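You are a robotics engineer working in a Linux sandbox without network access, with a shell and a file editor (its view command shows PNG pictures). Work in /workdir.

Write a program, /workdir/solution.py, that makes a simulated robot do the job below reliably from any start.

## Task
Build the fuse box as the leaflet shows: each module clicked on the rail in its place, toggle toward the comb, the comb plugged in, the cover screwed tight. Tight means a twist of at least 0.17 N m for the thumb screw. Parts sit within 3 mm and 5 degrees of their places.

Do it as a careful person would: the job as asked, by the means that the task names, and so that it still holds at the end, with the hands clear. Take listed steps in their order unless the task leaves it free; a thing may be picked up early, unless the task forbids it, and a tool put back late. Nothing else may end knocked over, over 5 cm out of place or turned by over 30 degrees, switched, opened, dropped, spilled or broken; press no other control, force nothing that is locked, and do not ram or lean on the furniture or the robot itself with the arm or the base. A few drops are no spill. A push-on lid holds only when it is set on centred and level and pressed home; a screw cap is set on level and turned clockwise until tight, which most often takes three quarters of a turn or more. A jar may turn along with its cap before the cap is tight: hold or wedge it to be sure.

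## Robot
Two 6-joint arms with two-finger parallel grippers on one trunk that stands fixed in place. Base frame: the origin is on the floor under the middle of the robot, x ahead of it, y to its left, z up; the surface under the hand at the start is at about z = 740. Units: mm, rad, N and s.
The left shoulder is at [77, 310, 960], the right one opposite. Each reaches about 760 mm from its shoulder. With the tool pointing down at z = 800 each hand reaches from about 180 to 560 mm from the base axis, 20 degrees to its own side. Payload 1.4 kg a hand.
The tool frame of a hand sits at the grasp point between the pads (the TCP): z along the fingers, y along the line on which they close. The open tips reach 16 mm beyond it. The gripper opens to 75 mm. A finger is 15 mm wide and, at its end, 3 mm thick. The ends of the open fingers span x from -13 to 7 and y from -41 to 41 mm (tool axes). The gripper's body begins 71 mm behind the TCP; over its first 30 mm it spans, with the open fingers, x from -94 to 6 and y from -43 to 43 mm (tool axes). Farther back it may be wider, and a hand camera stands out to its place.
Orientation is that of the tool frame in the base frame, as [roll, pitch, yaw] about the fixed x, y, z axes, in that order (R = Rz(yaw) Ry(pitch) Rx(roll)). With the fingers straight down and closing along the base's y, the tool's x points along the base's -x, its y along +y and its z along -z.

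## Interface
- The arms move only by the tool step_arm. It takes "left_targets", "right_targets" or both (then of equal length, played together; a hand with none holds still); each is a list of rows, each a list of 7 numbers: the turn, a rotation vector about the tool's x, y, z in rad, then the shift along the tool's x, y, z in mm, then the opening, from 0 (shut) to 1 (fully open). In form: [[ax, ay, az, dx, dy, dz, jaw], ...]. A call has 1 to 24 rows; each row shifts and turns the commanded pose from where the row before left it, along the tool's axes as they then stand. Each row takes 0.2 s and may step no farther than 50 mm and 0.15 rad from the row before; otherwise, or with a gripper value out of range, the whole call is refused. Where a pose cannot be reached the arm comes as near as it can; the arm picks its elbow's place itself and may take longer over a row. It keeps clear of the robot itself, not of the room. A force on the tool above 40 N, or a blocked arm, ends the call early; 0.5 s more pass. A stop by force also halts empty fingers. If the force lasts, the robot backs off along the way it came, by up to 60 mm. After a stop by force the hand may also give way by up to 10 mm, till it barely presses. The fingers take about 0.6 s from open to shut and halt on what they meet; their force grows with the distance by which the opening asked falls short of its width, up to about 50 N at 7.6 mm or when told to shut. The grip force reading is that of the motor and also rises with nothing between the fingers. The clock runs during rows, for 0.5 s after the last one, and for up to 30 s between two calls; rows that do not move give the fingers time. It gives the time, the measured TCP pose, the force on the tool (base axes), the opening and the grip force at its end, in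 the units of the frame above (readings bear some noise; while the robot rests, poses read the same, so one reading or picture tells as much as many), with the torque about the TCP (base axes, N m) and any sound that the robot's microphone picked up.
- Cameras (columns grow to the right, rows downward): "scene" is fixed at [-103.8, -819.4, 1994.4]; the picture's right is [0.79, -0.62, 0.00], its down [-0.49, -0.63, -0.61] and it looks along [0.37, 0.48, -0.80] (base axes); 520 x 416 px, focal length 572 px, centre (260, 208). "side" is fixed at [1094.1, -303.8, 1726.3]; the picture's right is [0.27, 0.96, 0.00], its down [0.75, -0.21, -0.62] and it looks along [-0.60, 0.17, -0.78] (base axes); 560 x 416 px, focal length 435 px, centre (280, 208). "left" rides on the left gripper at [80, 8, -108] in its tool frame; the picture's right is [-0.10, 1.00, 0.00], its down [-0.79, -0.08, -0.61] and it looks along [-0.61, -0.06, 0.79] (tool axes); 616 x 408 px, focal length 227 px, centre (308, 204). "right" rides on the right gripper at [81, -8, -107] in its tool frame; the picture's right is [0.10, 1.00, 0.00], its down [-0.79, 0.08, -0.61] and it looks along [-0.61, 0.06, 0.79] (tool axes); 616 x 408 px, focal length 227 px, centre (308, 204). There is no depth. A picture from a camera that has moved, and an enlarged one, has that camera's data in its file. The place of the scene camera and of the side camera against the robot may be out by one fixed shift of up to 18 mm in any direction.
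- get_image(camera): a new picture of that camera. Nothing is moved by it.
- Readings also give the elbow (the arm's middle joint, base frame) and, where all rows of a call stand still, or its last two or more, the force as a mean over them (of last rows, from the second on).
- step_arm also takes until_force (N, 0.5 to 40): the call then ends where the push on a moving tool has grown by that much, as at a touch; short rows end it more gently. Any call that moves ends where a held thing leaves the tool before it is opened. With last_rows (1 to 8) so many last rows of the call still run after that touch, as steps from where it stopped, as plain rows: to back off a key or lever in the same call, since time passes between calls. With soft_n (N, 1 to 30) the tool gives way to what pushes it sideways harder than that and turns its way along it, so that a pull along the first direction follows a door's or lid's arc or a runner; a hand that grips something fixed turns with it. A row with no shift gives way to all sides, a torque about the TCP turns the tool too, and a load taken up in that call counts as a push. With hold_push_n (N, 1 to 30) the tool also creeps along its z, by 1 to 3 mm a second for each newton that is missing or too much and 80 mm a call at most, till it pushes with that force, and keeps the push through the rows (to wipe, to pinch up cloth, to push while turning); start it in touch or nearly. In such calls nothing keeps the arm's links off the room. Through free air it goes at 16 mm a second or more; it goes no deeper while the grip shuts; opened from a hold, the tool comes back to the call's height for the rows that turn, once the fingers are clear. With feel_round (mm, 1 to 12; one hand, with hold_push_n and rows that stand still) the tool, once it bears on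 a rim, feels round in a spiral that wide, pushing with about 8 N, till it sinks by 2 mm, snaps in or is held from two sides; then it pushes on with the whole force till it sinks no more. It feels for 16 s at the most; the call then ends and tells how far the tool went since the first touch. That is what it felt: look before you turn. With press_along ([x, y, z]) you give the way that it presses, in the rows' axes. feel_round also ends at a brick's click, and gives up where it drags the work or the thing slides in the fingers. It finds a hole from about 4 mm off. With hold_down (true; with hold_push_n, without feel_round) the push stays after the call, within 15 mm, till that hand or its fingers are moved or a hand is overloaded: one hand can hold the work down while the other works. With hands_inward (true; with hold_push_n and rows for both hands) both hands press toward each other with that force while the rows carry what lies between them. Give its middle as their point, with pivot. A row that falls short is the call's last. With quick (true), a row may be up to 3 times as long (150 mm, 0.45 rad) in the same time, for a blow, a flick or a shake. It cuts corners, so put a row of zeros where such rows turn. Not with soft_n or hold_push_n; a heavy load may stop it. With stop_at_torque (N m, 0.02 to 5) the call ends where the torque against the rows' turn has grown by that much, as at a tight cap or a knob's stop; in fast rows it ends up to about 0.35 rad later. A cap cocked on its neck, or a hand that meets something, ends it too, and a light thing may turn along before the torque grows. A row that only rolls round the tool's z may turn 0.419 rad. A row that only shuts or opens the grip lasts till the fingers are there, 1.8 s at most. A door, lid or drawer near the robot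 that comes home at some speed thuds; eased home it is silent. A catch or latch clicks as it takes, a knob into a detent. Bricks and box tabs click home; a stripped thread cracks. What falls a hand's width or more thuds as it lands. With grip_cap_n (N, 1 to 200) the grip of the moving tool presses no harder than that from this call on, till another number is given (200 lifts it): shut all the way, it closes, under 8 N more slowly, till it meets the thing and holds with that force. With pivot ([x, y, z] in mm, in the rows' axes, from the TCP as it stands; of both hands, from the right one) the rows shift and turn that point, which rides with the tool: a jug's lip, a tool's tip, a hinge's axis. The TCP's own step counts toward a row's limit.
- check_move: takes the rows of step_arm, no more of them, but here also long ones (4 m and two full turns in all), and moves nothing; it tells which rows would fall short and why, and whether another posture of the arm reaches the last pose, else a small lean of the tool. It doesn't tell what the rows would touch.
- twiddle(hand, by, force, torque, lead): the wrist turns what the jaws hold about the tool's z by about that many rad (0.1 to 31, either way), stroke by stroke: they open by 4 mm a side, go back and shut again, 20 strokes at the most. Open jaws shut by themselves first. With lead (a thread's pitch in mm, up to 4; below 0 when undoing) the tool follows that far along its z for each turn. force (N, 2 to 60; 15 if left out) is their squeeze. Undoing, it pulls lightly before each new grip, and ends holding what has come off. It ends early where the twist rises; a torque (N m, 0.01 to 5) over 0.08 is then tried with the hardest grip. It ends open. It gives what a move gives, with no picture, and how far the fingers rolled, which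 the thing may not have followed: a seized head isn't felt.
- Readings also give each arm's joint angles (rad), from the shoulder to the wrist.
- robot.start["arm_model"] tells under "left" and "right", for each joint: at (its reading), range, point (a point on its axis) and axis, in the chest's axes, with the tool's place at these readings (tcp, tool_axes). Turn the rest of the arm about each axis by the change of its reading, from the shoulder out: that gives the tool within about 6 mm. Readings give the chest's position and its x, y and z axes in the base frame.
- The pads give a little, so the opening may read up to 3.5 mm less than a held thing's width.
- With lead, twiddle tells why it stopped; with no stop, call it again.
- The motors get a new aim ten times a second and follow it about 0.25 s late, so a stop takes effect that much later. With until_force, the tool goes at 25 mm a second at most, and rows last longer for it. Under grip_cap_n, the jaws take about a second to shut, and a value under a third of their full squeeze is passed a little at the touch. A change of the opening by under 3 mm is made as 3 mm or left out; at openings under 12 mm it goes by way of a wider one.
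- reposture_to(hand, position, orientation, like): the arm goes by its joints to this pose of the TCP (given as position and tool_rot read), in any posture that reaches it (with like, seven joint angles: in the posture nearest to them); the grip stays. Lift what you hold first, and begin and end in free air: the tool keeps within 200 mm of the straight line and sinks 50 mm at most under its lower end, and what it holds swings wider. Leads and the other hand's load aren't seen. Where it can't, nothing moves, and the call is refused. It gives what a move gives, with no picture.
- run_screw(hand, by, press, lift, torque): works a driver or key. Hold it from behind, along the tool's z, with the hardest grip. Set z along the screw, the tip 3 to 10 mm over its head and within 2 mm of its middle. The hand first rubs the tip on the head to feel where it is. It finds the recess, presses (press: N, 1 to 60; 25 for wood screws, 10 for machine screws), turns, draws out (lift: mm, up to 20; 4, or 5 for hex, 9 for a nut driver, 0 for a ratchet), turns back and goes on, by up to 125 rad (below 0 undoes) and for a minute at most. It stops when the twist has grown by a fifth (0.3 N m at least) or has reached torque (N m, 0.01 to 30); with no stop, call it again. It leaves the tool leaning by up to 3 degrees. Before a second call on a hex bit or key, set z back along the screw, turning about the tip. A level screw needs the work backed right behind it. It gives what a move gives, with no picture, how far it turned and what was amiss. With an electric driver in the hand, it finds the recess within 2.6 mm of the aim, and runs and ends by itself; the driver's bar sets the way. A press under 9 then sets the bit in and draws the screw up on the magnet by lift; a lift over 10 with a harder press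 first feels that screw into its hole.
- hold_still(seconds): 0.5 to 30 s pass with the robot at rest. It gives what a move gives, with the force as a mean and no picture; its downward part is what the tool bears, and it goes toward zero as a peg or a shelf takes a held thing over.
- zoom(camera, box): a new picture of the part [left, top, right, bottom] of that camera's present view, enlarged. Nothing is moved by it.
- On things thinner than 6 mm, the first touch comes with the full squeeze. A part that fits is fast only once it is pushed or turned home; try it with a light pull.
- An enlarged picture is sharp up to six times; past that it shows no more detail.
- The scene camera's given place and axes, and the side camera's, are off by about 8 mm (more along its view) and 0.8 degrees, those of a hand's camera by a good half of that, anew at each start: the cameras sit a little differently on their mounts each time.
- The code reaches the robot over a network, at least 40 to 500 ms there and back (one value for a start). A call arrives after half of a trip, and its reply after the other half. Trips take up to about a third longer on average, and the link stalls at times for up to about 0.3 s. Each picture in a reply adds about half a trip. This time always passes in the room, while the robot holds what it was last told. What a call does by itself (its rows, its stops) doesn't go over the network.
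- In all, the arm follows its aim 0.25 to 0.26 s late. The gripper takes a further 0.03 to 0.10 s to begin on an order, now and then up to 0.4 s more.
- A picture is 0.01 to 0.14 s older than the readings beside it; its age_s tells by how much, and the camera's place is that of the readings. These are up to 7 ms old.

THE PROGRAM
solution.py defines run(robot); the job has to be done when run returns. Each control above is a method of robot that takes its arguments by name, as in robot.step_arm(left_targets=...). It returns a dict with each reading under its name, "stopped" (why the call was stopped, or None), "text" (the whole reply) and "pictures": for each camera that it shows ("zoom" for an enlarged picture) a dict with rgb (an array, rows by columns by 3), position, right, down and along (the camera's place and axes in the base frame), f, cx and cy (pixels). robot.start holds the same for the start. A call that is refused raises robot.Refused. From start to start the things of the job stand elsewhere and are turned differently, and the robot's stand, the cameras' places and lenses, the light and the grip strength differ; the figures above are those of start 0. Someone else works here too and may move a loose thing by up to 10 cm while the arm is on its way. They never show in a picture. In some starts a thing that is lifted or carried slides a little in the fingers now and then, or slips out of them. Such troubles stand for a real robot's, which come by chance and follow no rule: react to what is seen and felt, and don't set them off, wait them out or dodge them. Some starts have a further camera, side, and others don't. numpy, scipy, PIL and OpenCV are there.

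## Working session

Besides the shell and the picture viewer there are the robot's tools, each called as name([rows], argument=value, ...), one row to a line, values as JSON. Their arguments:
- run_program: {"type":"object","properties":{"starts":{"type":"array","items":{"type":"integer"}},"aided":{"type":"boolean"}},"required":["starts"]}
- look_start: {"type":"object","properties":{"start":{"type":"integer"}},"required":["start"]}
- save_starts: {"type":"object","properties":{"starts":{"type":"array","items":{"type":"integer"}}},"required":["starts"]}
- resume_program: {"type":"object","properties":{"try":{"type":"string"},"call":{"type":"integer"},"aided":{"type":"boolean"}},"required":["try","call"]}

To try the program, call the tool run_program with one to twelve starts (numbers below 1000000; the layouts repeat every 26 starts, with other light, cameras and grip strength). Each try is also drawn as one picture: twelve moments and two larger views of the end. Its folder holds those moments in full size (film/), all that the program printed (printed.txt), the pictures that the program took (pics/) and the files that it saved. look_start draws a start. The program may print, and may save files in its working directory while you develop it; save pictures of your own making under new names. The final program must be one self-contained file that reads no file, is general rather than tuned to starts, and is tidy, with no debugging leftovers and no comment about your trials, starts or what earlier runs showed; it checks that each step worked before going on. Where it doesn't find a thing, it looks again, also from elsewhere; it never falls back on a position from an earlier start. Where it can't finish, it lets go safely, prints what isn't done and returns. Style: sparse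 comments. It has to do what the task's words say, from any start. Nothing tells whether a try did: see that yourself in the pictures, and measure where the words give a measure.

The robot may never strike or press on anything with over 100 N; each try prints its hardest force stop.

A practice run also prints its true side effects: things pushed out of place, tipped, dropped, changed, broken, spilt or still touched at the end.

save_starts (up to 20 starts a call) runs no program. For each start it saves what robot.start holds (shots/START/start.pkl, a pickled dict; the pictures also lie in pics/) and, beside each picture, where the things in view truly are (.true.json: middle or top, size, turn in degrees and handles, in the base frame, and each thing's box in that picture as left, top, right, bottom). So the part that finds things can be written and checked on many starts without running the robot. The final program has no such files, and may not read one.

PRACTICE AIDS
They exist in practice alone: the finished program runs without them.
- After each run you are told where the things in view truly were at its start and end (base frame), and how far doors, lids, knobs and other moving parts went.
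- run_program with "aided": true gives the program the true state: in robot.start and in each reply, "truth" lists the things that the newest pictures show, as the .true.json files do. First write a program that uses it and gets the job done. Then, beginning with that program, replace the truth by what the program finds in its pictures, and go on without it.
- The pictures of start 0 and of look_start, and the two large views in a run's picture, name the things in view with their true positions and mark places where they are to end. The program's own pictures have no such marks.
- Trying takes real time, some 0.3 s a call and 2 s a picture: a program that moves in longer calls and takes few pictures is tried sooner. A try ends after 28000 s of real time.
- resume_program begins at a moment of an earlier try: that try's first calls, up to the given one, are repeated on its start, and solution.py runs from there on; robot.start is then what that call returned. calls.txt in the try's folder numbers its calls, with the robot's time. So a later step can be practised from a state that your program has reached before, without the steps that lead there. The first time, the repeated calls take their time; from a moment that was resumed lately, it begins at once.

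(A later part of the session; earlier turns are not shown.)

```bash
cd /workdir/w; cat src/g_plan.py
```

```text
from f_scene import *

# ---------------------------------------------------------------- grasps

class Grasps:
    """The ways to pinch a shape, as tool poses in its frame.

    A pinch is a point, the closing axis, the width, the depths of the fingertips beyond the point,
    a cost, and whether the part can be fitted in that grip."""

    def __init__(self, shape, pinches, side=1.5):
        rows, part = [], [(shape, np.eye(4))]
        for point, axis, width, depths, cost, fitting in pinches:
            axis = unit(axis)
            first = unit(np.cross(axis, np.cross(-Z, axis))) if abs(axis[2]) < 0.9 else Y
            for k, flip, (rank, depth) in itertools.product(range(24), (1, -1), enumerate(depths)):
                G = tool_pose(point, rot(axis * k * 15 * DEG) @ first, flip * axis) @ shift(-side, 0, depth - 16)
                if (clearance([(fingers(width + 1.5), G)], part, 2) > -0.3 and clearance([(HAND, G)], part, 6) > 5
                        and clearance([(fingers(min(75, width + 8)), G)], part, 2) > 0.5):
                    blind = max(0.0, COVER_TOP + 65 - apply(G, (80, 0, -108))[2]) / 4 if shape is COVER else 0.0
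                    rows.append((G, point, width, cost + 0.7 * rank + blind, fitting))
        self.G, self.point, self.width, self.cost, self.fitting = (np.array(column) for column in zip(*rows))
        self._crowded = {}

    def crowded(self, taker):
        """A quick test of which grasps are in the way of a second hand."""
        if taker not in self._crowded:
            M = inv(self.G[taker]) @ self.G
            out = M[:, 2, 2] > 0.6
            for k in np.flatnonzero(~out):
                tips, body = apply(M[k], fingers(self.width[k], self.width[k] + 8).skin), apply(M[k], HAND.skin[::2])
                out[k] = (fingers(self.width[taker], self.width[taker] + 12).distance(tips, 4).min() < 3
                          or HAND.distance(np.vstack([tips, body]), 25).min() < 24.9)
            self._crowded[taker] = out
        return self._crowded[taker]


def module_pinches(width):
    high = (-11, 11) if width > 30 else ()
    return ([((0, 0, 63), Y, 44.8, (8,), 0, True), ((0, 0, 38), X, width, (10,), 0.5, False), ((0, 0, 58), X, width, (10,), 1, False)]
            + [((x, 0, z), Y, 44.8, (5,), 1.5, False) for x in high for z in (62, 68)]
            + [((x, y, 25), Z, SHOULDER, (5,), 2, False) for x in high or (0,) for y in (-32, 32, -37, 37)]
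            + [((x, y, z), Y, 23.1, (2,), 8, False) for x in high or (0,) for y in (-29.45, 29.45) for z in (1.5, 3)])


PINCHES = {
    MODULE: module_pinches(35.4),
    COMB: [((0, -10.9, 18), Y, 6.6, (3.3, 1.8), 0, True), ((0, -10.9, 20), Y, 6.6, (1.5,), 2.5, False)]
    + [((0, -4.5, 13.5), (0, 0.65, -0.76), 29, (2,), 8, False)] + [((x, 0, 2.5), X, 4.2, (4, 2.5), 25, False) for x in (0, -36, 36)]
    + [((x, -10.9, 18), Y, 6.6, (3.3, 1.8), 2, False) for x in (-25, 25, -48, 48)]
    + [((x, 0, 6), Z, 12, (6, 4), 1 + abs(x) / 36, False) for x in PITCH * np.arange(-3, 4)],
    COVER: [((x, y, 63.5), Y, 6.2, (6, 4), abs(y) / 20 + abs(x) / 8, True) for x in (0, -25, 25) for y in RIBS_Y],
    SCREW: [(p, rot(Z * deg * DEG) @ Y, width, depths, cost, cost == 0) for deg in range(0, 180, 30)
            for p, width, depths, cost in (((0, 0, 24), 24.4, (4,), 0), ((0, 0, 7), 4.4, (6,), 3))],
    **{shape: module_pinches(17.5) for shape in BREAKERS.values()},
    **{shape: [((x, 0, 21), Y, 11.9, (8, 4), abs(x) / 20, x == 0) for x in (0, -24, 24)]
       + [((x, 0, 14), Z, 28, (2.5,), 1 + abs(x) / 20, False) for x in (0, -24, 24)]
       + [((0, 0, 7), Y, 11.9, (7,), 2, False), ((0, 0, 21), X, 70, (7,), 9, False), ((0, 0, 14), X, 70, (3,), 9, False)] for shape in BARS.values()},
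}


Step = collections.namedtuple("Step", "arm pinch tool end kind")


def tilt_of(tools):
    return np.degrees(np.arccos(np.clip(-tools[..., 2, 2], -1, 1)))


# ---------------------------------------------------------------- planning

class Planner:
    """Plans the arms' ways, and the chain of grasps that takes a part to its place."""

    REGRASP, HANDOVER, DROP, BACK = 8.0, 14.0, 90.0, 45.0
    SITES = list(itertools.product(range(270, 560, 30), range(-480, 481, 30)))
    AIR = [tool_pose((350, 0, 990), d, rot(unit(d) * deg * DEG) @ unit(np.cross(d, (0.3, 0.5, 0.8))))
           for d in np.array(list(itertools.product((-1, 0, 1), repeat=3)), float) if d.any() for deg in range(0, 360, 30)]

    def __init__(self, scene):
        self.scene, self.arms, self.tables = scene, scene.arms, {}
        self.random, self.mishaps, self.bold = np.random.default_rng(1), 0, False

    def grasps(self, thing):
        shape = BREAKERS["red"] if thing in self.scene.breakers else BARS["blue"] if thing in self.scene.bars else thing.shape
        if shape not in self.tables:
            self.tables[shape] = Grasps(shape, PINCHES[shape], 0 if shape is SCREW else 1.5)
        return self.tables[shape]

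    @staticmethod
    def limbs(arm, q):
        points, axes, T = arm.kin.chain(q)
        down = rot(axes[1] * q[1:4].sum()) @ -Z
        return [(HAND, T), (FOREARM, tool_pose(points[2], points[3] - points[2], axes[1])), (WRIST, tool_pose(points[3], down, axes[1]))]

    def obstacles(self, arm, without=(), alone=False):
        other = self.arms[arm is self.arms[0]]
        fixed = self.scene.solids([*without, arm.part]) + [(BACKDROP, np.eye(4))]
        return fixed if alone else fixed + self.limbs(other, other.q) + [(fingers(other.width), other.T)]

    @staticmethod
    def above(bodies):
        return min(apply(T, shape.corners)[:, 2].min() for shape, T in bodies) - TABLE

    def fits(self, arm, T, width, obstacles, wider=16, own=None, tight=1.2):
        """The cost of the tightness of a grasp, on its way in and with the fingers open or shut."""
        least, jaw = 6.0, self.opening(T, width, wider, own)
        spare, tight = (2.5, tight - 0.9) if self.bold else (5, tight)
        for back in (0, 18, self.BACK) if jaw else ():
            limbs = self.limbs(arm, arm.kin.reach(T @ shift(z=-back), arm.offset))
            tips = [(fingers(jaw if back else width, jaw), limbs[0][1])]
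            least = min(least, clearance(limbs, obstacles, 12) - spare, clearance(tips, obstacles, 6))
            if least < tight:
                break
        return 0.5 * (6 - least) if jaw and least >= tight else np.inf

    def opening(self, T, width, wider=16, own=None):
        """How far the fingers open to pass over a part, or None if they cannot."""
        for jaw in np.minimum(75, width + (min(wider, 10) if self.bold else wider) + np.array([0, 8, 18])):
            if own is None or all(clearance([(fingers(jaw), T @ shift(z=-d))], [own], 3) > min(2, (75 - width) / 3) for d in (0, 10)):
                return float(jaw)
        return None

    def strain(self, arm, tools, level=None, lax=0.0):
        """The cost of tool poses by reach, and by the room that they leave above the ground."""
        inside = arm.kin.inverse(tools, arm.offset)[1]
        cost = np.where(inside > 0.035 - lax / 80, 4 * np.maximum(0, 1 - inside / 0.25) ** 2, np.inf)
        if level is not None:
            tips, body = (np.min(tools[..., 2, :3] @ s.corners.T, axis=-1) + tools[..., 2, 3] - level for s in (fingers(30), HAND))
            cost += np.where((tips > 1.2 - lax) & (body > 7 - lax), np.maximum(0, 25 - body) / 8 + np.maximum(0, 4 - tips) / 2, np.inf)
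        return cost

    def crowd(self, thing, keep_clear):
        """What a part must not be set down on or near. The cover may rest on a board."""
        return self.scene.solids([thing] + self.scene.boards * (thing is self.scene.cover)) + list(keep_clear or ())

    def sites(self, thing, keep_clear=None):
        """The roomiest places for a part on either side of the table."""
        shape, others, sites = thing.shape, self.crowd(thing, keep_clear), []
        radius = np.sort(shape.high - shape.low)[1:].mean() / 2
        points = np.array([(x, y, z) for x, y in self.SITES for z in (TABLE + 6, TABLE + 42)])
        room = np.min([s.distance(apply(inv(T), points), radius + 90) for s, T, _ in others], axis=0).reshape(-1, 2).min(axis=1)
        awkward = np.maximum(0.8 * (335 - points[::2, 0]), 0.25 * (points[::2, 0] - 335)) + 0.05 * np.abs(points[::2, 1])
        merit = np.where(room > radius + 14, room - awkward, -np.inf)
        for k in np.argsort(-merit)[:np.isfinite(merit).sum()]:
            near = [q for q in sites if (q[1] > 0) == (points[2 * k, 1] > 0)]
            if len(near) < 2 + 2 * (shape is COVER) and all(np.linalg.norm(points[2 * k] - q) > 70 for q in near):
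                sites.append(points[2 * k])
        return sites

    def landing(self, arm):
        """A tool pose that puts the held part down as near and as flat as the hand allows, or None."""
        thing, T, options = arm.part, arm.T @ arm.grasp, []
        upright, places = pose(R=swing(arm.T[:3, 2], -Z) @ T[:3, :3]), [apply(T, thing.shape.middle)] + self.sites(thing)
        flats = [pose(R=swing(T[:3, :3] @ rest[2], Z) @ T[:3, :3]) for rest in thing.rests]
        for p, flat, share, deg in itertools.product(places, flats, (0, 0.3, 0.6, 1), range(0, 360, 30)):
            end = thing.resting(rot(Z * deg * DEG) @ blend(flat, upright, share)[:3, :3], p)
            level = self.scene.ground(apply(end, thing.shape.corners)).max()
            tool = shift(z=level - TABLE) @ end @ inv(arm.grasp)
            fall = max(0.0, level + 3 - apply(tool, fingers(arm.width + 14).corners)[:, 2].min())
            tool, (far, angle) = shift(z=fall) @ tool, gap(tool, arm.T)
            cost = self.strain(arm, tool, level) + far / 40 + 2 * angle + fall / 2 + 20 * share * gap(flat, upright)[1]
            options.append((float(cost) + max(0.0, np.linalg.norm(p[:2]) - 560) / 6 + 100 * (level > TABLE + BOARD), tool))
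        obstacles = self.obstacles(arm, alone=True)
        for cost, tool in sorted(options, key=lambda o: o[0]):
            if cost < 100 and clearance([(thing.shape, shift(z=4) @ tool @ arm.grasp)], obstacles, 3) > 2:
                if self.fits(arm, tool, arm.width, obstacles, 12) < np.inf:
                    return tool
        return None

    def stands(self, thing, keep_clear):
        """Poses in which a part may be set down, in all turns."""
        scene, shape, others, out = self.scene, thing.shape, self.crowd(thing, keep_clear), []
        rests = [R for R in thing.rests[:1 if shape is COMB else 3] if abs(R[2]).max() > 0.99 and (R[2, 2] > -0.5 or shape is SCREW)]
        for p, R, deg in itertools.product(self.sites(thing, keep_clear), rests, range(0, 360, 20)):
            T = thing.resting(rot(Z * deg * DEG) @ R, p)
            T[2, 3] += scene.ground(apply(T, shape.skin)).max() - TABLE
            if clearance([(shape, T)], others, 15) > 14 and clearance([(shape, shift(z=2) @ T)], scene.solids(scene.parts), 2) > 0:
                out.append(T)
        return out

    def approaches(self, arm, thing, table):
        """Tool poses for each grasp of a resting part, square to it or askew, with their costs."""
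        out = unit((thing.middle - arm.kin.points[0]) * [1, 1, 0])
        leans = [np.cross(out, Z) * deg for deg in (0, 6, 12, 19, 26, 34, 42, 50)]
        leans += [Y * deg for deg in (7, 14, 21, 28, 35) if thing.middle[0] < 270]  # to reach under the trunk
        skews = np.array([pose(R=rot(lean * DEG) @ rot(Z * yaw * DEG)) for lean in leans for yaw in (0, -12, 12, -25, 25)])
        square, points = thing.T @ table.G, apply(thing.T, table.point)
        tools = skews @ square[:, None]
        tools[..., :3, 3] += points[:, None] - np.einsum("vij,gj->gvi", skews[:, :3, :3], points)
        askew = np.degrees(np.arccos(np.clip(np.sum(tools[..., :3, 1] * square[:, None, :3, 1], axis=-1), -1, 1)))
        turned = np.degrees(np.arccos(np.clip((np.trace(skews, axis1=1, axis2=2) - 2) / 2, -1, 1)))
        cost = askew * (0.35 + table.width[:, None] / 30 + (thing.shape is SCREW)) + 0.15 * turned + (tilt_of(tools) / 35) ** 2
        cost[table.width[:, None] * np.sin(askew * DEG) > 12] = np.inf
        return tools, cost + self.strain(arm, tools, self.scene.ground(thing.middle[None])[0] - 0.5)

    def chain(self, thing, keep_clear=None, shunned=(), without=()):
        """The cheapest series of Steps that takes a part to its place in the box, or with keep_clear
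        to anywhere on the table away from those shapes. None if there is none. Each mishap shuffles the costs a little."""
        table, anywhere = self.grasps(thing), keep_clear is not None
        holder = next((arm for arm in self.arms if arm.part is thing), None)
        G, lax, dice = table.G.copy(), np.zeros((2, len(table.G))), np.random.default_rng(self.mishaps)
        price = table.cost + min(self.mishaps, 4) * dice.random(len(G))
        if holder:
            G[holder.pinch], lax[self.arms.index(holder), holder.pinch] = inv(holder.grasp), 4
        else:
            self.scene.put_on_ground(thing)
        goals = [] if anywhere else [self.scene.box.T @ thing.goal @ S for S in thing.spins]
        stands = self.stands(thing, keep_clear)
        air = [T @ shift(*-thing.shape.middle) for T in self.AIR]
        poses, kind = np.array(goals + stands + air), np.repeat(["fit", "stand", "air"], [len(goals), len(stands), len(air)])
        obstacles = self.obstacles(self.arms[0], [thing, *without], alone=True)
        cost = np.empty((2, len(G), len(poses)), np.float32)
        for (a, arm), (p, T) in itertools.product(enumerate(self.arms), enumerate(poses)):
            tools = T @ G
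            if kind[p] == "air":
                free = (tools[:, 1, 2] * arm.sign < 0.05) & (arm.kin.inverse(tools, arm.offset)[1] > 0.12 - lax[a] / 60)
                cost[a, :, p] = np.where(free, self.strain(arm, tools, TRUNK.solids[0].corners[:, 2].max()), np.inf)
            elif kind[p] == "stand":
                shaky = 10 * (thing.shape is SCREW and T[2, 2] > -0.5) + max(0.0, 330 - apply(T, thing.shape.middle)[0]) / 12
                cost[a, :, p] = shaky + (tilt_of(tools) / 35) ** 2 + self.strain(arm, tools, TABLE, lax[a])
            else:
                upright = table.fitting & (tilt_of(tools) < 50)
                strain = 2 * self.strain(arm, tools, lax=lax[a] / 2) + self.strain(arm, shift(z=22) @ tools, lax=lax[a])
                cost[a, :, p] = np.where(upright, (tilt_of(tools) / 12) ** 2 + strain, np.inf)
                for g in np.flatnonzero(np.isfinite(cost[a, :, p])):
                    cost[a, g, p] += self.fits(arm, tools[g], table.width[g], obstacles, 9, tight=1.2 - lax[a, g] / 4)
        cost += min(self.mishaps, 4) * dice.random(len(poses)).astype(np.float32) * (kind != "fit")
        if holder:
            picks, entry = None, np.full((2, len(G), 1), np.inf)
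            entry[self.arms.index(holder), holder.pinch] = 0
        else:
            picks, entry = map(np.array, zip(*(self.approaches(arm, thing, table) for arm in self.arms)))
            for arm, g in shunned:
                entry[self.arms.index(arm), g] += 12
        checked, banned = set(), np.zeros((len(G), len(G)), bool)
        for _ in range(120):
            value, choices = self.values(table, price, cost, kind, banned, anywhere)
            for _ in range(600):
                total = entry + ((value if holder else np.minimum(value, self.DROP)) + price)[..., None]
                a, g, v = np.unravel_index(total.argmin(), total.shape)
                if not np.isfinite(total[a, g, v]):
                    return None
                if holder or (a, g, -1 - v) in checked:
                    break
                checked.add((a, g, -1 - v))
                entry[a, g, v] += self.fits(self.arms[a], picks[a, g, v], table.width[g], obstacles, own=(thing.shape, thing.T))
            else:
                return None
            steps, sound, pick = [], True, None if holder else picks[a, g, v]
            if not np.isfinite(value[a, g]):
                return [Step(self.arms[a], g, pick, None, "anyhow")]
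            for p, b, h in choices(a, g):
                arm, T = self.arms[a], poses[p]
                steps.append(Step(arm, g, pick, T, kind[p]))
                for c, k in [(a, g), (b, h)][:1 + (h >= 0)] if kind[p] == "stand" else []:
                    if (c, k, p) not in checked:
                        checked.add((c, k, p))
                        extra = self.fits(self.arms[c], T @ G[k], table.width[k], obstacles)
                        cost[c, k, p] += extra
                        if extra > 1.5:
                            cost[c][:, np.linalg.norm(poses[:, :2, 3] - T[:2, 3], axis=1) < 60] += 0.15
                            sound = False
                if kind[p] == "air" and self.clash(G[g], table.width[g], G[h], table.width[h]):
                    banned[g, h], sound = True, False
                elif kind[p] == "air" and not self.can_meet(arm, T @ G[g], T @ G[h], obstacles):
                    cost[a, g, p], sound = np.inf, False
                a, g, pick = b, h, T @ G[h]
            if sound:
                return steps
        return None

    @staticmethod
    def clash(A, width, B, second_width):
        """Whether a second hand cannot come to a part beside the first."""
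        first = [(fingers(width, width + 8), A)]
        second = [(fingers(second_width, second_width + 12), B @ shift(z=-d)) for d in (0, 20)]
        return (clearance([(HAND, A)], second + [(HAND, B)]) < 24.9 or clearance(first, [(HAND, B)]) < 24.9
                or clearance(first, second, 4) < 3)

    def can_meet(self, giver, A, B, obstacles):
        taker, first = self.arms[giver is self.arms[0]], self.limbs(giver, giver.kin.inverse(A)[0])
        for back in (0, 60):
            q, inside = taker.kin.inverse(B @ shift(z=-back), taker.offset)
            second = self.limbs(taker, q)
            if inside < 0.02 or clearance(first, second) < 22 or clearance(first + second, obstacles) < 20:
                return False
        return giver.kin.inverse(A @ shift(z=-45), giver.offset)[1] > 0.02

    def values(self, table, price, cost, kind, banned, anywhere):
        """Works back from the goal: what it costs to go on from each grasp of each arm, and the choices on the way."""
        stand, air = np.flatnonzero(kind == "stand"), np.flatnonzero(kind == "air")
        ends, count = stand if anywhere else np.flatnonzero(kind == "fit"), len(table.G)
        value, choice = np.full((2, count), np.inf), np.full((2, count, 3), -1)
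        levels, on_table = [], cost[:, :, stand]

        def offer(a, total, poses, arms, grasps):
            if len(poses):
                best = total.argmin(axis=1)
                better = total[np.arange(count), best] < value[a] - 1e-3
                value[a, better] = total[better, best[better]]
                choice[a, better] = np.column_stack(np.broadcast_arrays(poses, arms, grasps))[best[better]]

        for a in (0, 1):
            offer(a, cost[a][:, ends], ends, -1, -1)
        for _ in range(3):
            levels.append(choice.copy())
            fresh = (value + price).astype(np.float32)
            onward = (on_table + fresh[..., None]).reshape(2 * count, len(stand))
            for a in (0, 1):
                offer(a, on_table[a] + onward.min(axis=0) + self.REGRASP, stand, *np.divmod(onward.argmin(axis=0), count))
                for h in np.argsort(fresh[1 - a])[:min(10 + 14 * len(levels[1:]), np.isfinite(fresh[1 - a]).sum())]:
                    usable = air[np.isfinite(cost[1 - a, h, air])]
                    total = cost[a][:, usable] + (cost[1 - a, h, usable] + fresh[1 - a, h] + self.HANDOVER)
                    total[table.crowded(h) | banned[:, h]] = np.inf
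                    offer(a, total, usable, 1 - a, h)

        def choices(a, g):
            for level in [choice] + levels[::-1]:
                if g >= 0:
                    p, a, g = level[a, g]
                    yield p, a, g
        return value, choices

    def room(self, arm, q, obstacles):
        bodies = self.limbs(arm, q)
        T = bodies[0][1]
        bodies += [(fingers(max(arm.width, arm.jaw)), T)] + ([(arm.part.shape, T @ arm.grasp)] if arm.part else [])
        return min(self.above(bodies), clearance(bodies, obstacles, 60))

    def route(self, arm, goal):
        """Joint angles, row by row, of a free way to the given ones."""
        start, obstacles = arm.q, self.obstacles(arm)
        ends = [(q, min(self.room(arm, q, obstacles), 18) - 2.5) for q in (start, goal)]
        levers = np.array([700, 700, 480, 300, 250, 150]) + (140 if arm.part is self.scene.cover else 0)

        def advance(a, b):
            """How far the straight way from a to b is free, as a share of it."""
            t, done, length = 0.0, 0.0, np.linalg.norm((b - a) * levers) + 1e-6
            while done < 1:
                q = a + t * (b - a)
                spare = self.room(arm, q, obstacles) - min([18] + [least + 0.08 * np.linalg.norm((q - e) * levers) for e, least in ends])
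                if spare < 0:
                    break
                done, t = t, min(1.0, t + (spare + 8) / length)
            return done

        def moved(q, up, back=0.0):
            return arm.kin.reach(shift(z=up) @ arm.kin.forward(q) @ shift(z=-back), arm.offset)

        def rows(corners):
            return [q for a, b in zip(corners, corners[1:]) for q in eased(a, b, levers)]

        for lifts in ((0, 0), (0, 60), (60, 0), (60, 60), (0, 130), (130, 60), (60, 130), (130, 130)):
            corners = [start] + [moved(q, mm) for q, mm in zip((start, goal), lifts) if mm] + [goal]
            if all(advance(a, b) == 1 for a, b in zip(corners, corners[1:])):
                return rows(corners)
        trees = [[start]], [[goal]]
        for k in range(240):
            own, other = trees[k % 2], trees[1 - k % 2]
            target = moved(own[self.random.integers(len(own))][-1], self.random.uniform(0, 120), self.random.uniform(0, 90))
            target = arm.kin.clamp(target + self.random.normal(0, 0.35 * self.random.random(), 6) - arm.offset) + arm.offset
            for tree in (own, other):
                branch = min(tree, key=lambda b: np.linalg.norm((b[-1] - target) * levers))
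                share = advance(branch[-1], target)
                target = branch[-1] + (share if share == 1 else 0.8 * share) * (target - branch[-1])
                if share < 0.1:
                    break
                tree.append(branch + [target])
            else:
                if share == 1:
                    rest, corners = trees[0][-1][1:] + trees[1][-1][-2::-1], [start]
                    while rest:
                        far = next(i for i in range(len(rest) - 1, -1, -1) if i == 0 or advance(corners[-1], rest[i]) == 1)
                        corners, rest = corners + [rest[far]], rest[far + 1:]
                    return rows(corners)
        return None


def eased(a, b, levers):
    steps = int(max(np.linalg.norm((b - a) * levers) / 40, np.abs(b - a).max() / 0.085)) + 2
    return [a + (b - a) * (0.5 * t + 0.25 - 0.25 * math.cos(math.pi * t)) for t in np.arange(1, steps + 1) / steps]
```

```bash
cd /workdir/w; cat src/h_job.py
```

```text
from g_plan import *

# ---------------------------------------------------------------- moving parts about

class Handler:
    """Finds parts, and picks them up, sets them down and passes them from hand to hand."""

    GRIP, NARROW = 48.0, 4.0
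    SCANS = ((-25, 270, 1000, 0, 45), (-5, 310, 1090, 20, 45), (30, 410, 1030, 15, 45), (-5, 380, 1040, 15, -45))
    MORE_SCANS = ((35, 300, 1030, 0, -30), (-45, 330, 1040, 10, -40), (-30, 450, 1020, 25, 0), (10, 470, 1020, 25, 0), (0, 220, 1030, 0, 0))

    def __init__(self, robot):
        self.scene = Scene(robot)
        self.planner = Planner(self.scene)
        self.arms = self.scene.arms

    def other(self, arm):
        return self.arms[arm is self.arms[0]]

    def holder(self, thing):
        return next((arm for arm in self.arms if arm.part is thing), None)

    def check_hold(self, arm):
        """A part that slips may be gone, or may still hang on by a thinner piece."""
        if arm.part and arm.width < max(arm.held_width - 2.5, 0.4 * arm.held_width):
            thing = arm.part
            thing.lose(arm.T @ arm.grasp)
            arm.grasp, arm.pinch, arm.held_width = shift(*-17 * arm.T[2, :3]) @ arm.grasp, None, arm.width
            if arm.width < 1.5:
                arm.part = None
            raise Trouble(f"the {thing.name} slipped in the fingers")

    def travel(self, arm, T, jaw=None, exact=False):
        arm.jaw = arm.jaw if jaw is None else jaw
        path = self.planner.route(arm, arm.kin.reach(T, arm.offset))
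        if path is None:
            raise Trouble("found no free way")
        stop = arm.follow(path)
        self.check_hold(arm)
        if stop:
            raise Trouble("the arm was stopped on its way")
        if exact:
            arm.resync(arm.aim)

    def slide(self, arm, T, mm=12.0):
        stop = arm.slide(T, mm)
        self.check_hold(arm)
        if stop:
            raise Trouble("the arm was stopped")

    def creep(self, arm, T, mm=5.0):
        """A straight move close to things, in legs too short for the hand to press hard on one."""
        start = arm.T
        legs = math.ceil(gap(start, T)[0] / 17 + 1e-6)
        for k in range(1, legs + 1):
            leg, way = blend(start, T, k / legs), unit(T[:3, 3] - start[:3, 3])
            for _ in range(2):
                self.slide(arm, leg, mm)
                behind = (arm.nearest(leg)[:3, 3] - arm.T[:3, 3]) @ way
                if not 9 < behind < 14:
                    break
            if behind > 9:
                print("blocked", behind, arm.force)
                arm.slide(shift(*-12 * way) @ arm.T, mm)
                raise Trouble("something was in the way")

    def park(self, arm):
        T = pointing((240, arm.sign * 480, 1020), arm.sign * 45, 5, 0)
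        if gap(arm.T, T)[0] > 40:
            self.travel(arm, T)

    @staticmethod
    def vantage(arm, point, roll, distance, tilt=0):
        """A tool pose from which the hand camera looks at a point."""
        for tilt in range(tilt, 60, 2):
            T = pointing((0, 0, 0), heading(point - arm.kin.points[0]) / DEG, tilt, roll * arm.sign)
            T[:3, 3] = point - T[:3, :3] @ (unit((-0.35, 0, 1)) * distance + arm.mount[:3, 3])
            if arm.kin.inverse(T, arm.offset)[1] > 0.1:
                return T
        return pointing(arm.kin.points[0] + 260 * unit((point - arm.kin.points[0]) * [1, 1, 0]) + 110 * Z,
                        heading(point - arm.kin.points[0]) / DEG, 0, roll * arm.sign)

    def scans(self, places, arms=None):
        views = []
        for arm in arms or self.arms:
            self.park(self.other(arm))
            for facing, r, z, tilt, roll in places:
                p = arm.kin.points[0] * [1, 1, 0] + rot(Z * facing * arm.sign * DEG) @ (r, 0, z)
                self.travel(arm, pointing(p, facing * arm.sign, tilt, roll * arm.sign), self.NARROW)
                views.append(arm.scan())
        return views

    def survey(self):
        scene = self.scene
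        for arm in self.arms:
            arm.resync(arm.motors)
            arm.find_mount()
        views, close = self.scans(self.SCANS), []
        scene.detect_box(views)
        if scene.box.T is None:
            views += self.scans(self.MORE_SCANS)
            scene.detect_box(views)
        if scene.box.T is None:
            raise Trouble("the box was not found")
        for arm in self.arms[::-1]:
            self.park(self.other(arm))
            for roll, distance, tilt in ((-60, 280, 15), (0, 460, 20), (55, 280, 22)):
                self.travel(arm, self.vantage(arm, scene.box.middle, roll, distance, tilt))
                close.append(arm.look(apply(scene.box.T, BOX.corners), 45))
        scene.calibrate(close + views)
        scene.balance(close + views)
        scene.detect_all(views)
        if any(thing.T is None for thing in scene.parts):
            views += self.scans(self.MORE_SCANS)
            scene.calibrate(views)
            scene.detect_all(views)

    def free_arm(self, point):
        arm = self.arms[int(point[1] < 0)]
        return self.other(arm) if arm.part else arm

    def missing(self):
        return [t for t in self.scene.parts if self.scene.place_of(t) is None]

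    def find(self, thing):
        """Looks for a part around where it last was, and then everywhere. Also checks on its neighbours."""
        scene, views = self.scene, []
        if thing.T is not None:
            thing.lose(thing.T)
        if thing.last is not None:
            near = np.append(thing.last[:2], scene.ground(thing.last[None]) + 15)
            arm = self.free_arm(near)
            self.park(self.other(arm))
            for roll, distance in ((0, 340), (65, 330), (-65, 330)):
                self.travel(arm, self.vantage(arm, near, roll, distance), self.NARROW)
                views.append(arm.scan())
                scene.recheck(views[-1], near)
                thing.T = None
                if scene.detect(views, thing) > 0.38 and not self.missing():
                    return
            for lost in [thing] + [t for t in self.missing() if t is not thing and t.last is not None]:
                if lost is thing or scene.detect(views, lost) < 0.38:
                    scene.rummage(views, lost)
        for places in (self.SCANS, self.MORE_SCANS):
            if thing.T is None:
                views += self.scans(places)
                if scene.detect(views, thing) < 0.3 and thing.last is not None:
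                    scene.rummage(views, thing)
        if thing.T is None:
            raise Trouble(f"the {thing.name} was not found")

    def view_of(self, arm, thing, border=12.0):
        return arm.look(apply(self.scene.place_of(thing), thing.shape.corners), border, 1.6 if thing.shape is SCREW else 4)

    def has_room(self, arm, thing, G, width):
        grounded = copy.copy(thing)
        self.scene.put_on_ground(grounded)
        obstacles = self.planner.obstacles(arm, [thing], alone=True)
        return np.isfinite(self.planner.fits(arm, grounded.T @ G, width, obstacles, arm.jaw - width, tight=0.2))

    def pick(self, thing, step):
        """Picks a part up. Returns False, with the part untouched, where it does not lie as the step assumed."""
        scene, arm, table = self.scene, step.arm, self.planner.grasps(thing)
        planned, G, width = thing.T, inv(thing.T) @ step.tool, table.width[step.pinch]
        self.park(self.other(arm))
        obstacles = self.planner.obstacles(arm)
        before = max((shift(z=up) @ step.tool @ shift(z=up - 75) for up in (0, 15, 30)),
                     key=lambda T: clearance(self.planner.limbs(arm, arm.kin.reach(T, arm.offset)), obstacles, 10))
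        self.travel(arm, before, self.planner.opening(step.tool, width, 16, (thing.shape, thing.T)), True)
        for border, mm, back in ((35, 25, 30), (12, 5, 26)):
            view = self.view_of(arm, thing, border)
            if border > 12:
                scene.track_around(view, thing)
            if scene.track(view, thing, mm) < 0.3:
                self.slide(arm, shift(z=40) @ arm.T @ shift(z=-20))
                self.find(thing)
                return False
            thing.T = min((thing.T @ S for S in thing.spins), key=lambda T: gap(T, planned)[1])
            if thing.shape is SCREW:
                thing.T[:3, :3] = swing(planned[:3, 2], thing.T[:3, 2]) @ planned[:3, :3]
            far, angle = gap(thing.T @ G, step.tool)
            if far > 14 or angle > 12 * DEG or not self.has_room(arm, thing, G, width):
                return False
            if border > 12:
                self.slide(arm, thing.T @ G @ shift(z=-back))
        goal = arm.nearest(thing.T @ G)
        fine = min(1.2, (arm.jaw - width) / 7)
        arm.settle(goal @ shift(z=-26), fine, 3, 1.5)
        self.creep(arm, goal @ shift(z=-10), 6)
        arm.settle(goal @ shift(z=-10), fine, 2, 1.5, tries=2)
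        self.creep(arm, goal, 4)
        arm.settle(goal, 1.2, 1.2, 1.5, tries=2)
        print("at grasp", pose_error(goal, arm.T) * [1, 1, 1, 57, 57, 57])
        self.close(arm, thing, step.pinch, thing.T)
        self.slide(arm, shift(z=15) @ arm.T, 5)
        self.slide(arm, shift(z=45) @ arm.T)
        self.see_grip(arm)
        return True

    def close(self, arm, thing, pinch, T):
        """Shuts the fingers on a part at a pose, and takes the part to have lined up with them."""
        table, jaw = self.planner.grasps(thing), arm.jaw
        if arm.grip(0, grip_cap_n=self.GRIP):
            arm.grip(0)
        print("closed", thing.name, arm.width, "of", table.width[pinch])
        if not max(0.8, table.width[pinch] - 4.5) < arm.width < table.width[pinch] + 7:
            arm.grip(jaw if arm.width > 3 else self.NARROW)
            if not self.holder(thing):
                thing.missed.append(T)
                thing.lose(T)
            self.slide(arm, arm.T @ shift(z=-45))
            raise Trouble(f"the fingers missed the {thing.name}")
        thing.missed = []
        M, point = inv(arm.T) @ T, table.point[pinch]
        M = turn(rotvec(swing(M[:3, :3] @ table.G[pinch, :3, 1], Y)), apply(M, point)) @ M
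        arm.part, arm.pinch, arm.held_width, arm.grasp = thing, pinch, arm.width, shift(y=-apply(M, point)[1]) @ M

    def see_grip(self, arm):
        """Looks at the held part. Returns False if it proves to be the other way round."""
        thing, view = arm.part, self.view_of(arm, arm.part, 15)
        self.scene.see_held(view)
        if not thing.is_reversed(view, arm.T @ arm.grasp):
            return True
        arm.grasp = arm.grasp @ thing.twin
        table = self.planner.grasps(thing)
        off = np.array([gap(G, inv(arm.grasp)) for G in table.G]) @ (1, 60)
        arm.pinch = int(np.argmin(off + 10 * np.abs(table.width - table.width[arm.pinch])))
        self.scene.see_held(view)
        return False

    def lower(self, arm, goal, beyond):
        """Goes down to a tool pose and on until something bears the hand."""
        arm.settle(shift(z=7) @ goal, 0.8, 2, 1, tries=3)
        for depth in np.arange(0, beyond + 1, 3.5):
            arm.follow(arm.line(shift(z=-depth) @ goal, 2.5, start=shift(z=min(7, 3.5 - depth) if depth else 7) @ goal), free=False)
            if arm.T[2, 3] - goal[2, 3] > 3.5 - depth:
                break

    def release(self, arm, wider=14.0, back=45.0):
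        thing = arm.part
        arm.relax()
        thing.T, arm.part = arm.T @ arm.grasp, None
        arm.grip(min(75, arm.held_width + 0.5 + wider))
        arm.send([arm.aim], still=1)
        self.slide(arm, arm.T @ shift(z=-18), 5)
        if back > 18:
            self.slide(arm, arm.T @ shift(z=18 - back))

    def put_down(self, arm):
        """Gets rid of a part that is held in a way that leads nowhere."""
        thing, tool = arm.part, self.planner.landing(arm)
        if tool is None:
            raise Trouble(f"found no place to put the {thing.name} down")
        print("put down", thing.name, tool[:3, 3], tilt_of(tool))
        if np.linalg.norm((tool - arm.T)[:2, 3]) > 8 or gap(tool, arm.T)[1] > 10 * DEG:
            self.park(self.other(arm))
            self.travel(arm, shift(z=35) @ tool)
        if arm.T[2, 3] > tool[2, 3] + 14:
            self.slide(arm, shift(z=14) @ tool, 8)
        self.lower(arm, shift(z=5) @ tool, 18)
        self.release(arm)
        thing.lose(thing.T)

    def set_down(self, step):
        arm, thing = step.arm, step.arm.part
        self.park(self.other(arm))
        self.travel(arm, shift(z=35) @ step.end @ inv(arm.grasp), exact=True)
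        if not self.see_grip(arm):
            return False
        goal = step.end @ inv(arm.grasp)
        self.creep(arm, shift(z=9) @ goal, 8)
        self.lower(arm, goal, 18)
        print("set down", thing.name, pose_error(goal, arm.T) * [1, 1, 1, 57, 57, 57])
        self.release(arm)
        if self.scene.track(self.view_of(arm, thing, 30), thing, 10) < 0.3:
            self.find(thing)
        return True

    def hand_over(self, step, after):
        scene, giver, taker, thing = self.scene, step.arm, after.arm, step.arm.part
        table = self.planner.grasps(thing)
        self.park(taker)
        self.travel(giver, step.end @ inv(giver.grasp))
        if not self.see_grip(giver):
            return
        T, G = giver.T @ giver.grasp, table.G[after.pinch]
        near = [(thing.shape, T), (fingers(giver.width), giver.T), (HAND, giver.T)]
        jaw = max(np.minimum(75, table.width[after.pinch] + np.array([14, 20, 26])),
                  key=lambda jaw: clearance([(fingers(jaw), T @ G @ shift(z=-back)) for back in (0, 15)], near, 14))
        self.travel(taker, T @ G @ shift(z=-65), float(jaw), True)
        for mm, back in ((14, 28), (4, 24)):
            shown = [np.vstack([apply(part, thing.shape.corners), apply(hand, fingers(taker.width).corners[:32])])
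                     for part, hand in ((T, taker.T), (giver.T @ giver.grasp, giver.T @ giver.grasp @ inv(T) @ taker.T))]
            score, T = scene.see_offered(taker.look(shown[0], mm + 10), giver.look(shown[1], mm + 10), T, mm)
            if score < 0.25:
                self.slide(taker, taker.T @ shift(z=-40))
                raise Trouble(f"the {thing.name} was not seen in the other hand")
            self.slide(taker, T @ G @ shift(z=-back), 8)
        taker.settle(T @ G @ shift(z=-24), 1, 1, 1.2)
        self.creep(taker, T @ G, 4)
        taker.settle(T @ G, 0.8, 0.8, 1.2, tries=3)
        self.close(taker, thing, after.pinch, T)
        self.release(giver, 8)
        self.check_hold(taker)
        self.see_grip(taker)
        self.park(giver)

    def unblock(self, thing):
        """Moves away a part that leaves no room to take hold of another. Returns whether there was one."""
        planner = self.planner
        blockers = [t for t in self.scene.parts if t is not thing and t.T is not None and not (t.seated or t.fast)]
        far = {t: clearance([(t.shape, t.T)], [(thing.shape, thing.T)], 280) for t in blockers}
        blockers = sorted((t for t in blockers if far[t] < 280), key=far.get)
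        steps = planner.chain(thing, without=blockers)
        if steps is None:
            return False
        for spared in blockers[::-1]:
            fewer = [t for t in blockers if t is not spared]
            blockers, steps = (fewer, other) if (other := planner.chain(thing, without=fewer)) else (blockers, steps)
        arm, tool = steps[0].arm, steps[0].tool
        hand = [body for back in (0, 75) for body in planner.limbs(arm, arm.kin.reach(tool @ shift(z=-back), arm.offset))]
        zone = [(shape, T, 0) for shape, T in hand + [(Shape([block(110, 110, (-60, 200), "any")]), pose(thing.middle))]]
        for blocker in blockers:
            if planner.chain(blocker, zone):
                print("unblock", blocker.name, [t.name for t in blockers])
                self.bring(blocker, zone)
                return True
        return False

    def swap(self, thing):
        """Exchanges a part for a loose one of the same kind, if there is one."""
        for twin in self.scene.parts:
            if twin is not thing and twin.shape is thing.shape and twin.T is not None and not (twin.seated or twin.fast):
                for name in ("T", "shunned", "missed"):
                    vars(thing)[name], vars(twin)[name] = getattr(twin, name), getattr(thing, name)
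                return True
        return False

    def look_closely(self, thing):
        arm = self.free_arm(thing.middle)
        self.park(self.other(arm))
        self.travel(arm, self.vantage(arm, thing.middle, 0, 200 + thing.shape.radius), 30)
        view = self.view_of(arm, thing, 60)
        self.scene.track_around(view, thing)
        if self.scene.track(view, thing, 20) < 0.3:
            self.find(thing)

    def bring(self, thing, keep_clear=None):
        """Gets a part into a grip in which it can be fitted, or sets it down out of the way. Returns the last step."""
        remedies, picks = [self.look_closely] + [self.swap] * (keep_clear is None), []
        for _ in range(14):
            if thing.T is None and not self.holder(thing):
                self.find(thing)
            steps = self.planner.chain(thing, keep_clear, thing.shunned + picks)
            print("chain", thing.name, steps and [f"{s.arm.name} {self.planner.grasps(thing).width[s.pinch]} {s.kind}" for s in steps])
            if steps is None and self.holder(thing):
                self.put_down(self.holder(thing))
                continue
            if steps is None:
                if remedies:
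                    remedies.pop(0)(thing)
                elif not self.unblock(thing):
                    if self.planner.bold:
                        raise Trouble(f"found no way to handle the {thing.name}")
                    self.planner.bold = True
                continue
            step = steps[0]
            if not self.holder(thing):
                thing.shunned.append((step.arm, step.pinch))
                if self.pick(thing, step):
                    self.planner.bold = False
                    picks += [(step.arm, step.pinch)] * (step.kind == "fit")
                thing.shunned.pop()
            elif step.kind == "air":
                self.hand_over(step, steps[1])
            elif step.kind == "fit":
                return step
            elif self.set_down(step) and len(steps) == 1:
                return step
        raise Trouble(f"could not get a good grip on the {thing.name}")


# ---------------------------------------------------------------- bringing the box within reach

class Mover(Handler):
    WALL = np.array([0, -83.5, 35.0])
    station = None

    def corridor(self, station):
        return [(BOX, blend(self.scene.box.T, station, t), 0) for t in np.linspace(0.15, 1, 8)]

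    def blockers(self, station):
        return [t for t in self.scene.things[1:] if t.T is not None and not t.seated
                and clearance([(t.shape, t.T)], self.corridor(station)) < (8 if t in self.scene.boards else 12)]

    def choose_station(self):
        """The place for the box within reach of both hands that needs the least cleared away."""
        def cost(station):
            blockers = self.blockers(station)
            return (sum(100 if t in self.scene.boards else 3 if t in self.scene.screws else 2 for t in blockers)
                    + abs(station[1, 3] - 20) / 25 + abs(station[0, 3] - 335) / 15)
        return min((pose((x, y, TABLE), rot(-Z * math.pi / 2)) for x in (335, 350, 365) for y in range(-40, 71, 10)), key=cost)

    def hold_on_box(self, station):
        """An arm and a grasp on the box's near wall, and the way that it can draw the box."""
        planner, box = self.planner, self.scene.box
        obstacles = planner.obstacles(self.arms[0], [box], alone=True)
        for share in (1.0, 0.75, 0.5, 0.3):
            way, options = [blend(box.T, station, t) for t in np.linspace(0, share, 5)], []
            for arm, tilt, lean, flip in itertools.product(self.arms, range(-45, 46, 5), (0, 5, 10, 15, 20), (1, -1)):
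                G = turn(Y * tilt * DEG, self.WALL) @ turn(X * lean * DEG, self.WALL) @ tool_pose(self.WALL + 9 * Z, -Z, Y * flip)
                options.append((planner.strain(arm, np.array(way) @ G, TABLE + 17).max() + abs(tilt) / 30 + lean / 6, arm, G))
            for cost, arm, G in sorted(options, key=lambda o: o[0]):
                if cost < np.inf and all(planner.fits(arm, T @ G, 3, obstacles, 24) < np.inf for T in way[::-1]):
                    return arm, G, way
        raise Trouble("found no way to take hold of the box")

    def drag_box(self, station):
        scene, box = self.scene, self.scene.box
        arm, G, way = self.hold_on_box(station)
        self.park(self.other(arm))
        self.travel(arm, box.T @ G @ shift(z=-70), 27)
        seen = scene.see_box(arm.look(), 12)
        if seen is None or gap(seen, way[0])[0] > 20:
            return
        self.slide(arm, seen @ G @ shift(z=-25))
        arm.settle(seen @ G @ shift(z=-25), 2, 3, 2)
        self.creep(arm, seen @ G, 6)
        arm.grip(0, grip_cap_n=35)
        print("box wall", arm.width)
        for T in way[1:]:
            if arm.follow(arm.line(T @ G, 15), free=False):
                break
        box.T = levelled(arm.T @ inv(G))
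        scene.calibration.forget_box()
        arm.relax()
        arm.grip(27)
        self.slide(arm, arm.T @ shift(z=-40))
        self.slide(arm, shift(z=70) @ arm.T, 20)
        scene.see_box(arm.look(), 25)

    def station_box(self):
        """Draws the box to where the hands can work on it from straight above."""
        scene = self.scene
        if self.station is not None and gap(scene.box.T, self.station)[0] < 40 and gap(scene.box.T, self.station)[1] < 12 * DEG:
            return
        station = self.station = self.choose_station()
        sought = []
        for _ in range(12):
            far, angle = gap(scene.box.T, station)
            print("box at", scene.box.T[:2, 3], heading(scene.box.T[:3, 0]) / DEG, "station", station[:2, 3])
            if far < 20 and angle < 6 * DEG:
                return
            for lost in self.missing():
                if lost not in sought and lost.T is None:
                    sought.append(lost)
                    with contextlib.suppress(Trouble):
                        self.find(lost)
            blockers = [t for t in self.blockers(station) if t in scene.parts]
            if blockers:
                self.bring(blockers[0], self.corridor(station))
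            else:
                self.drag_box(station)
        raise Trouble("the box could not be drawn near")
```

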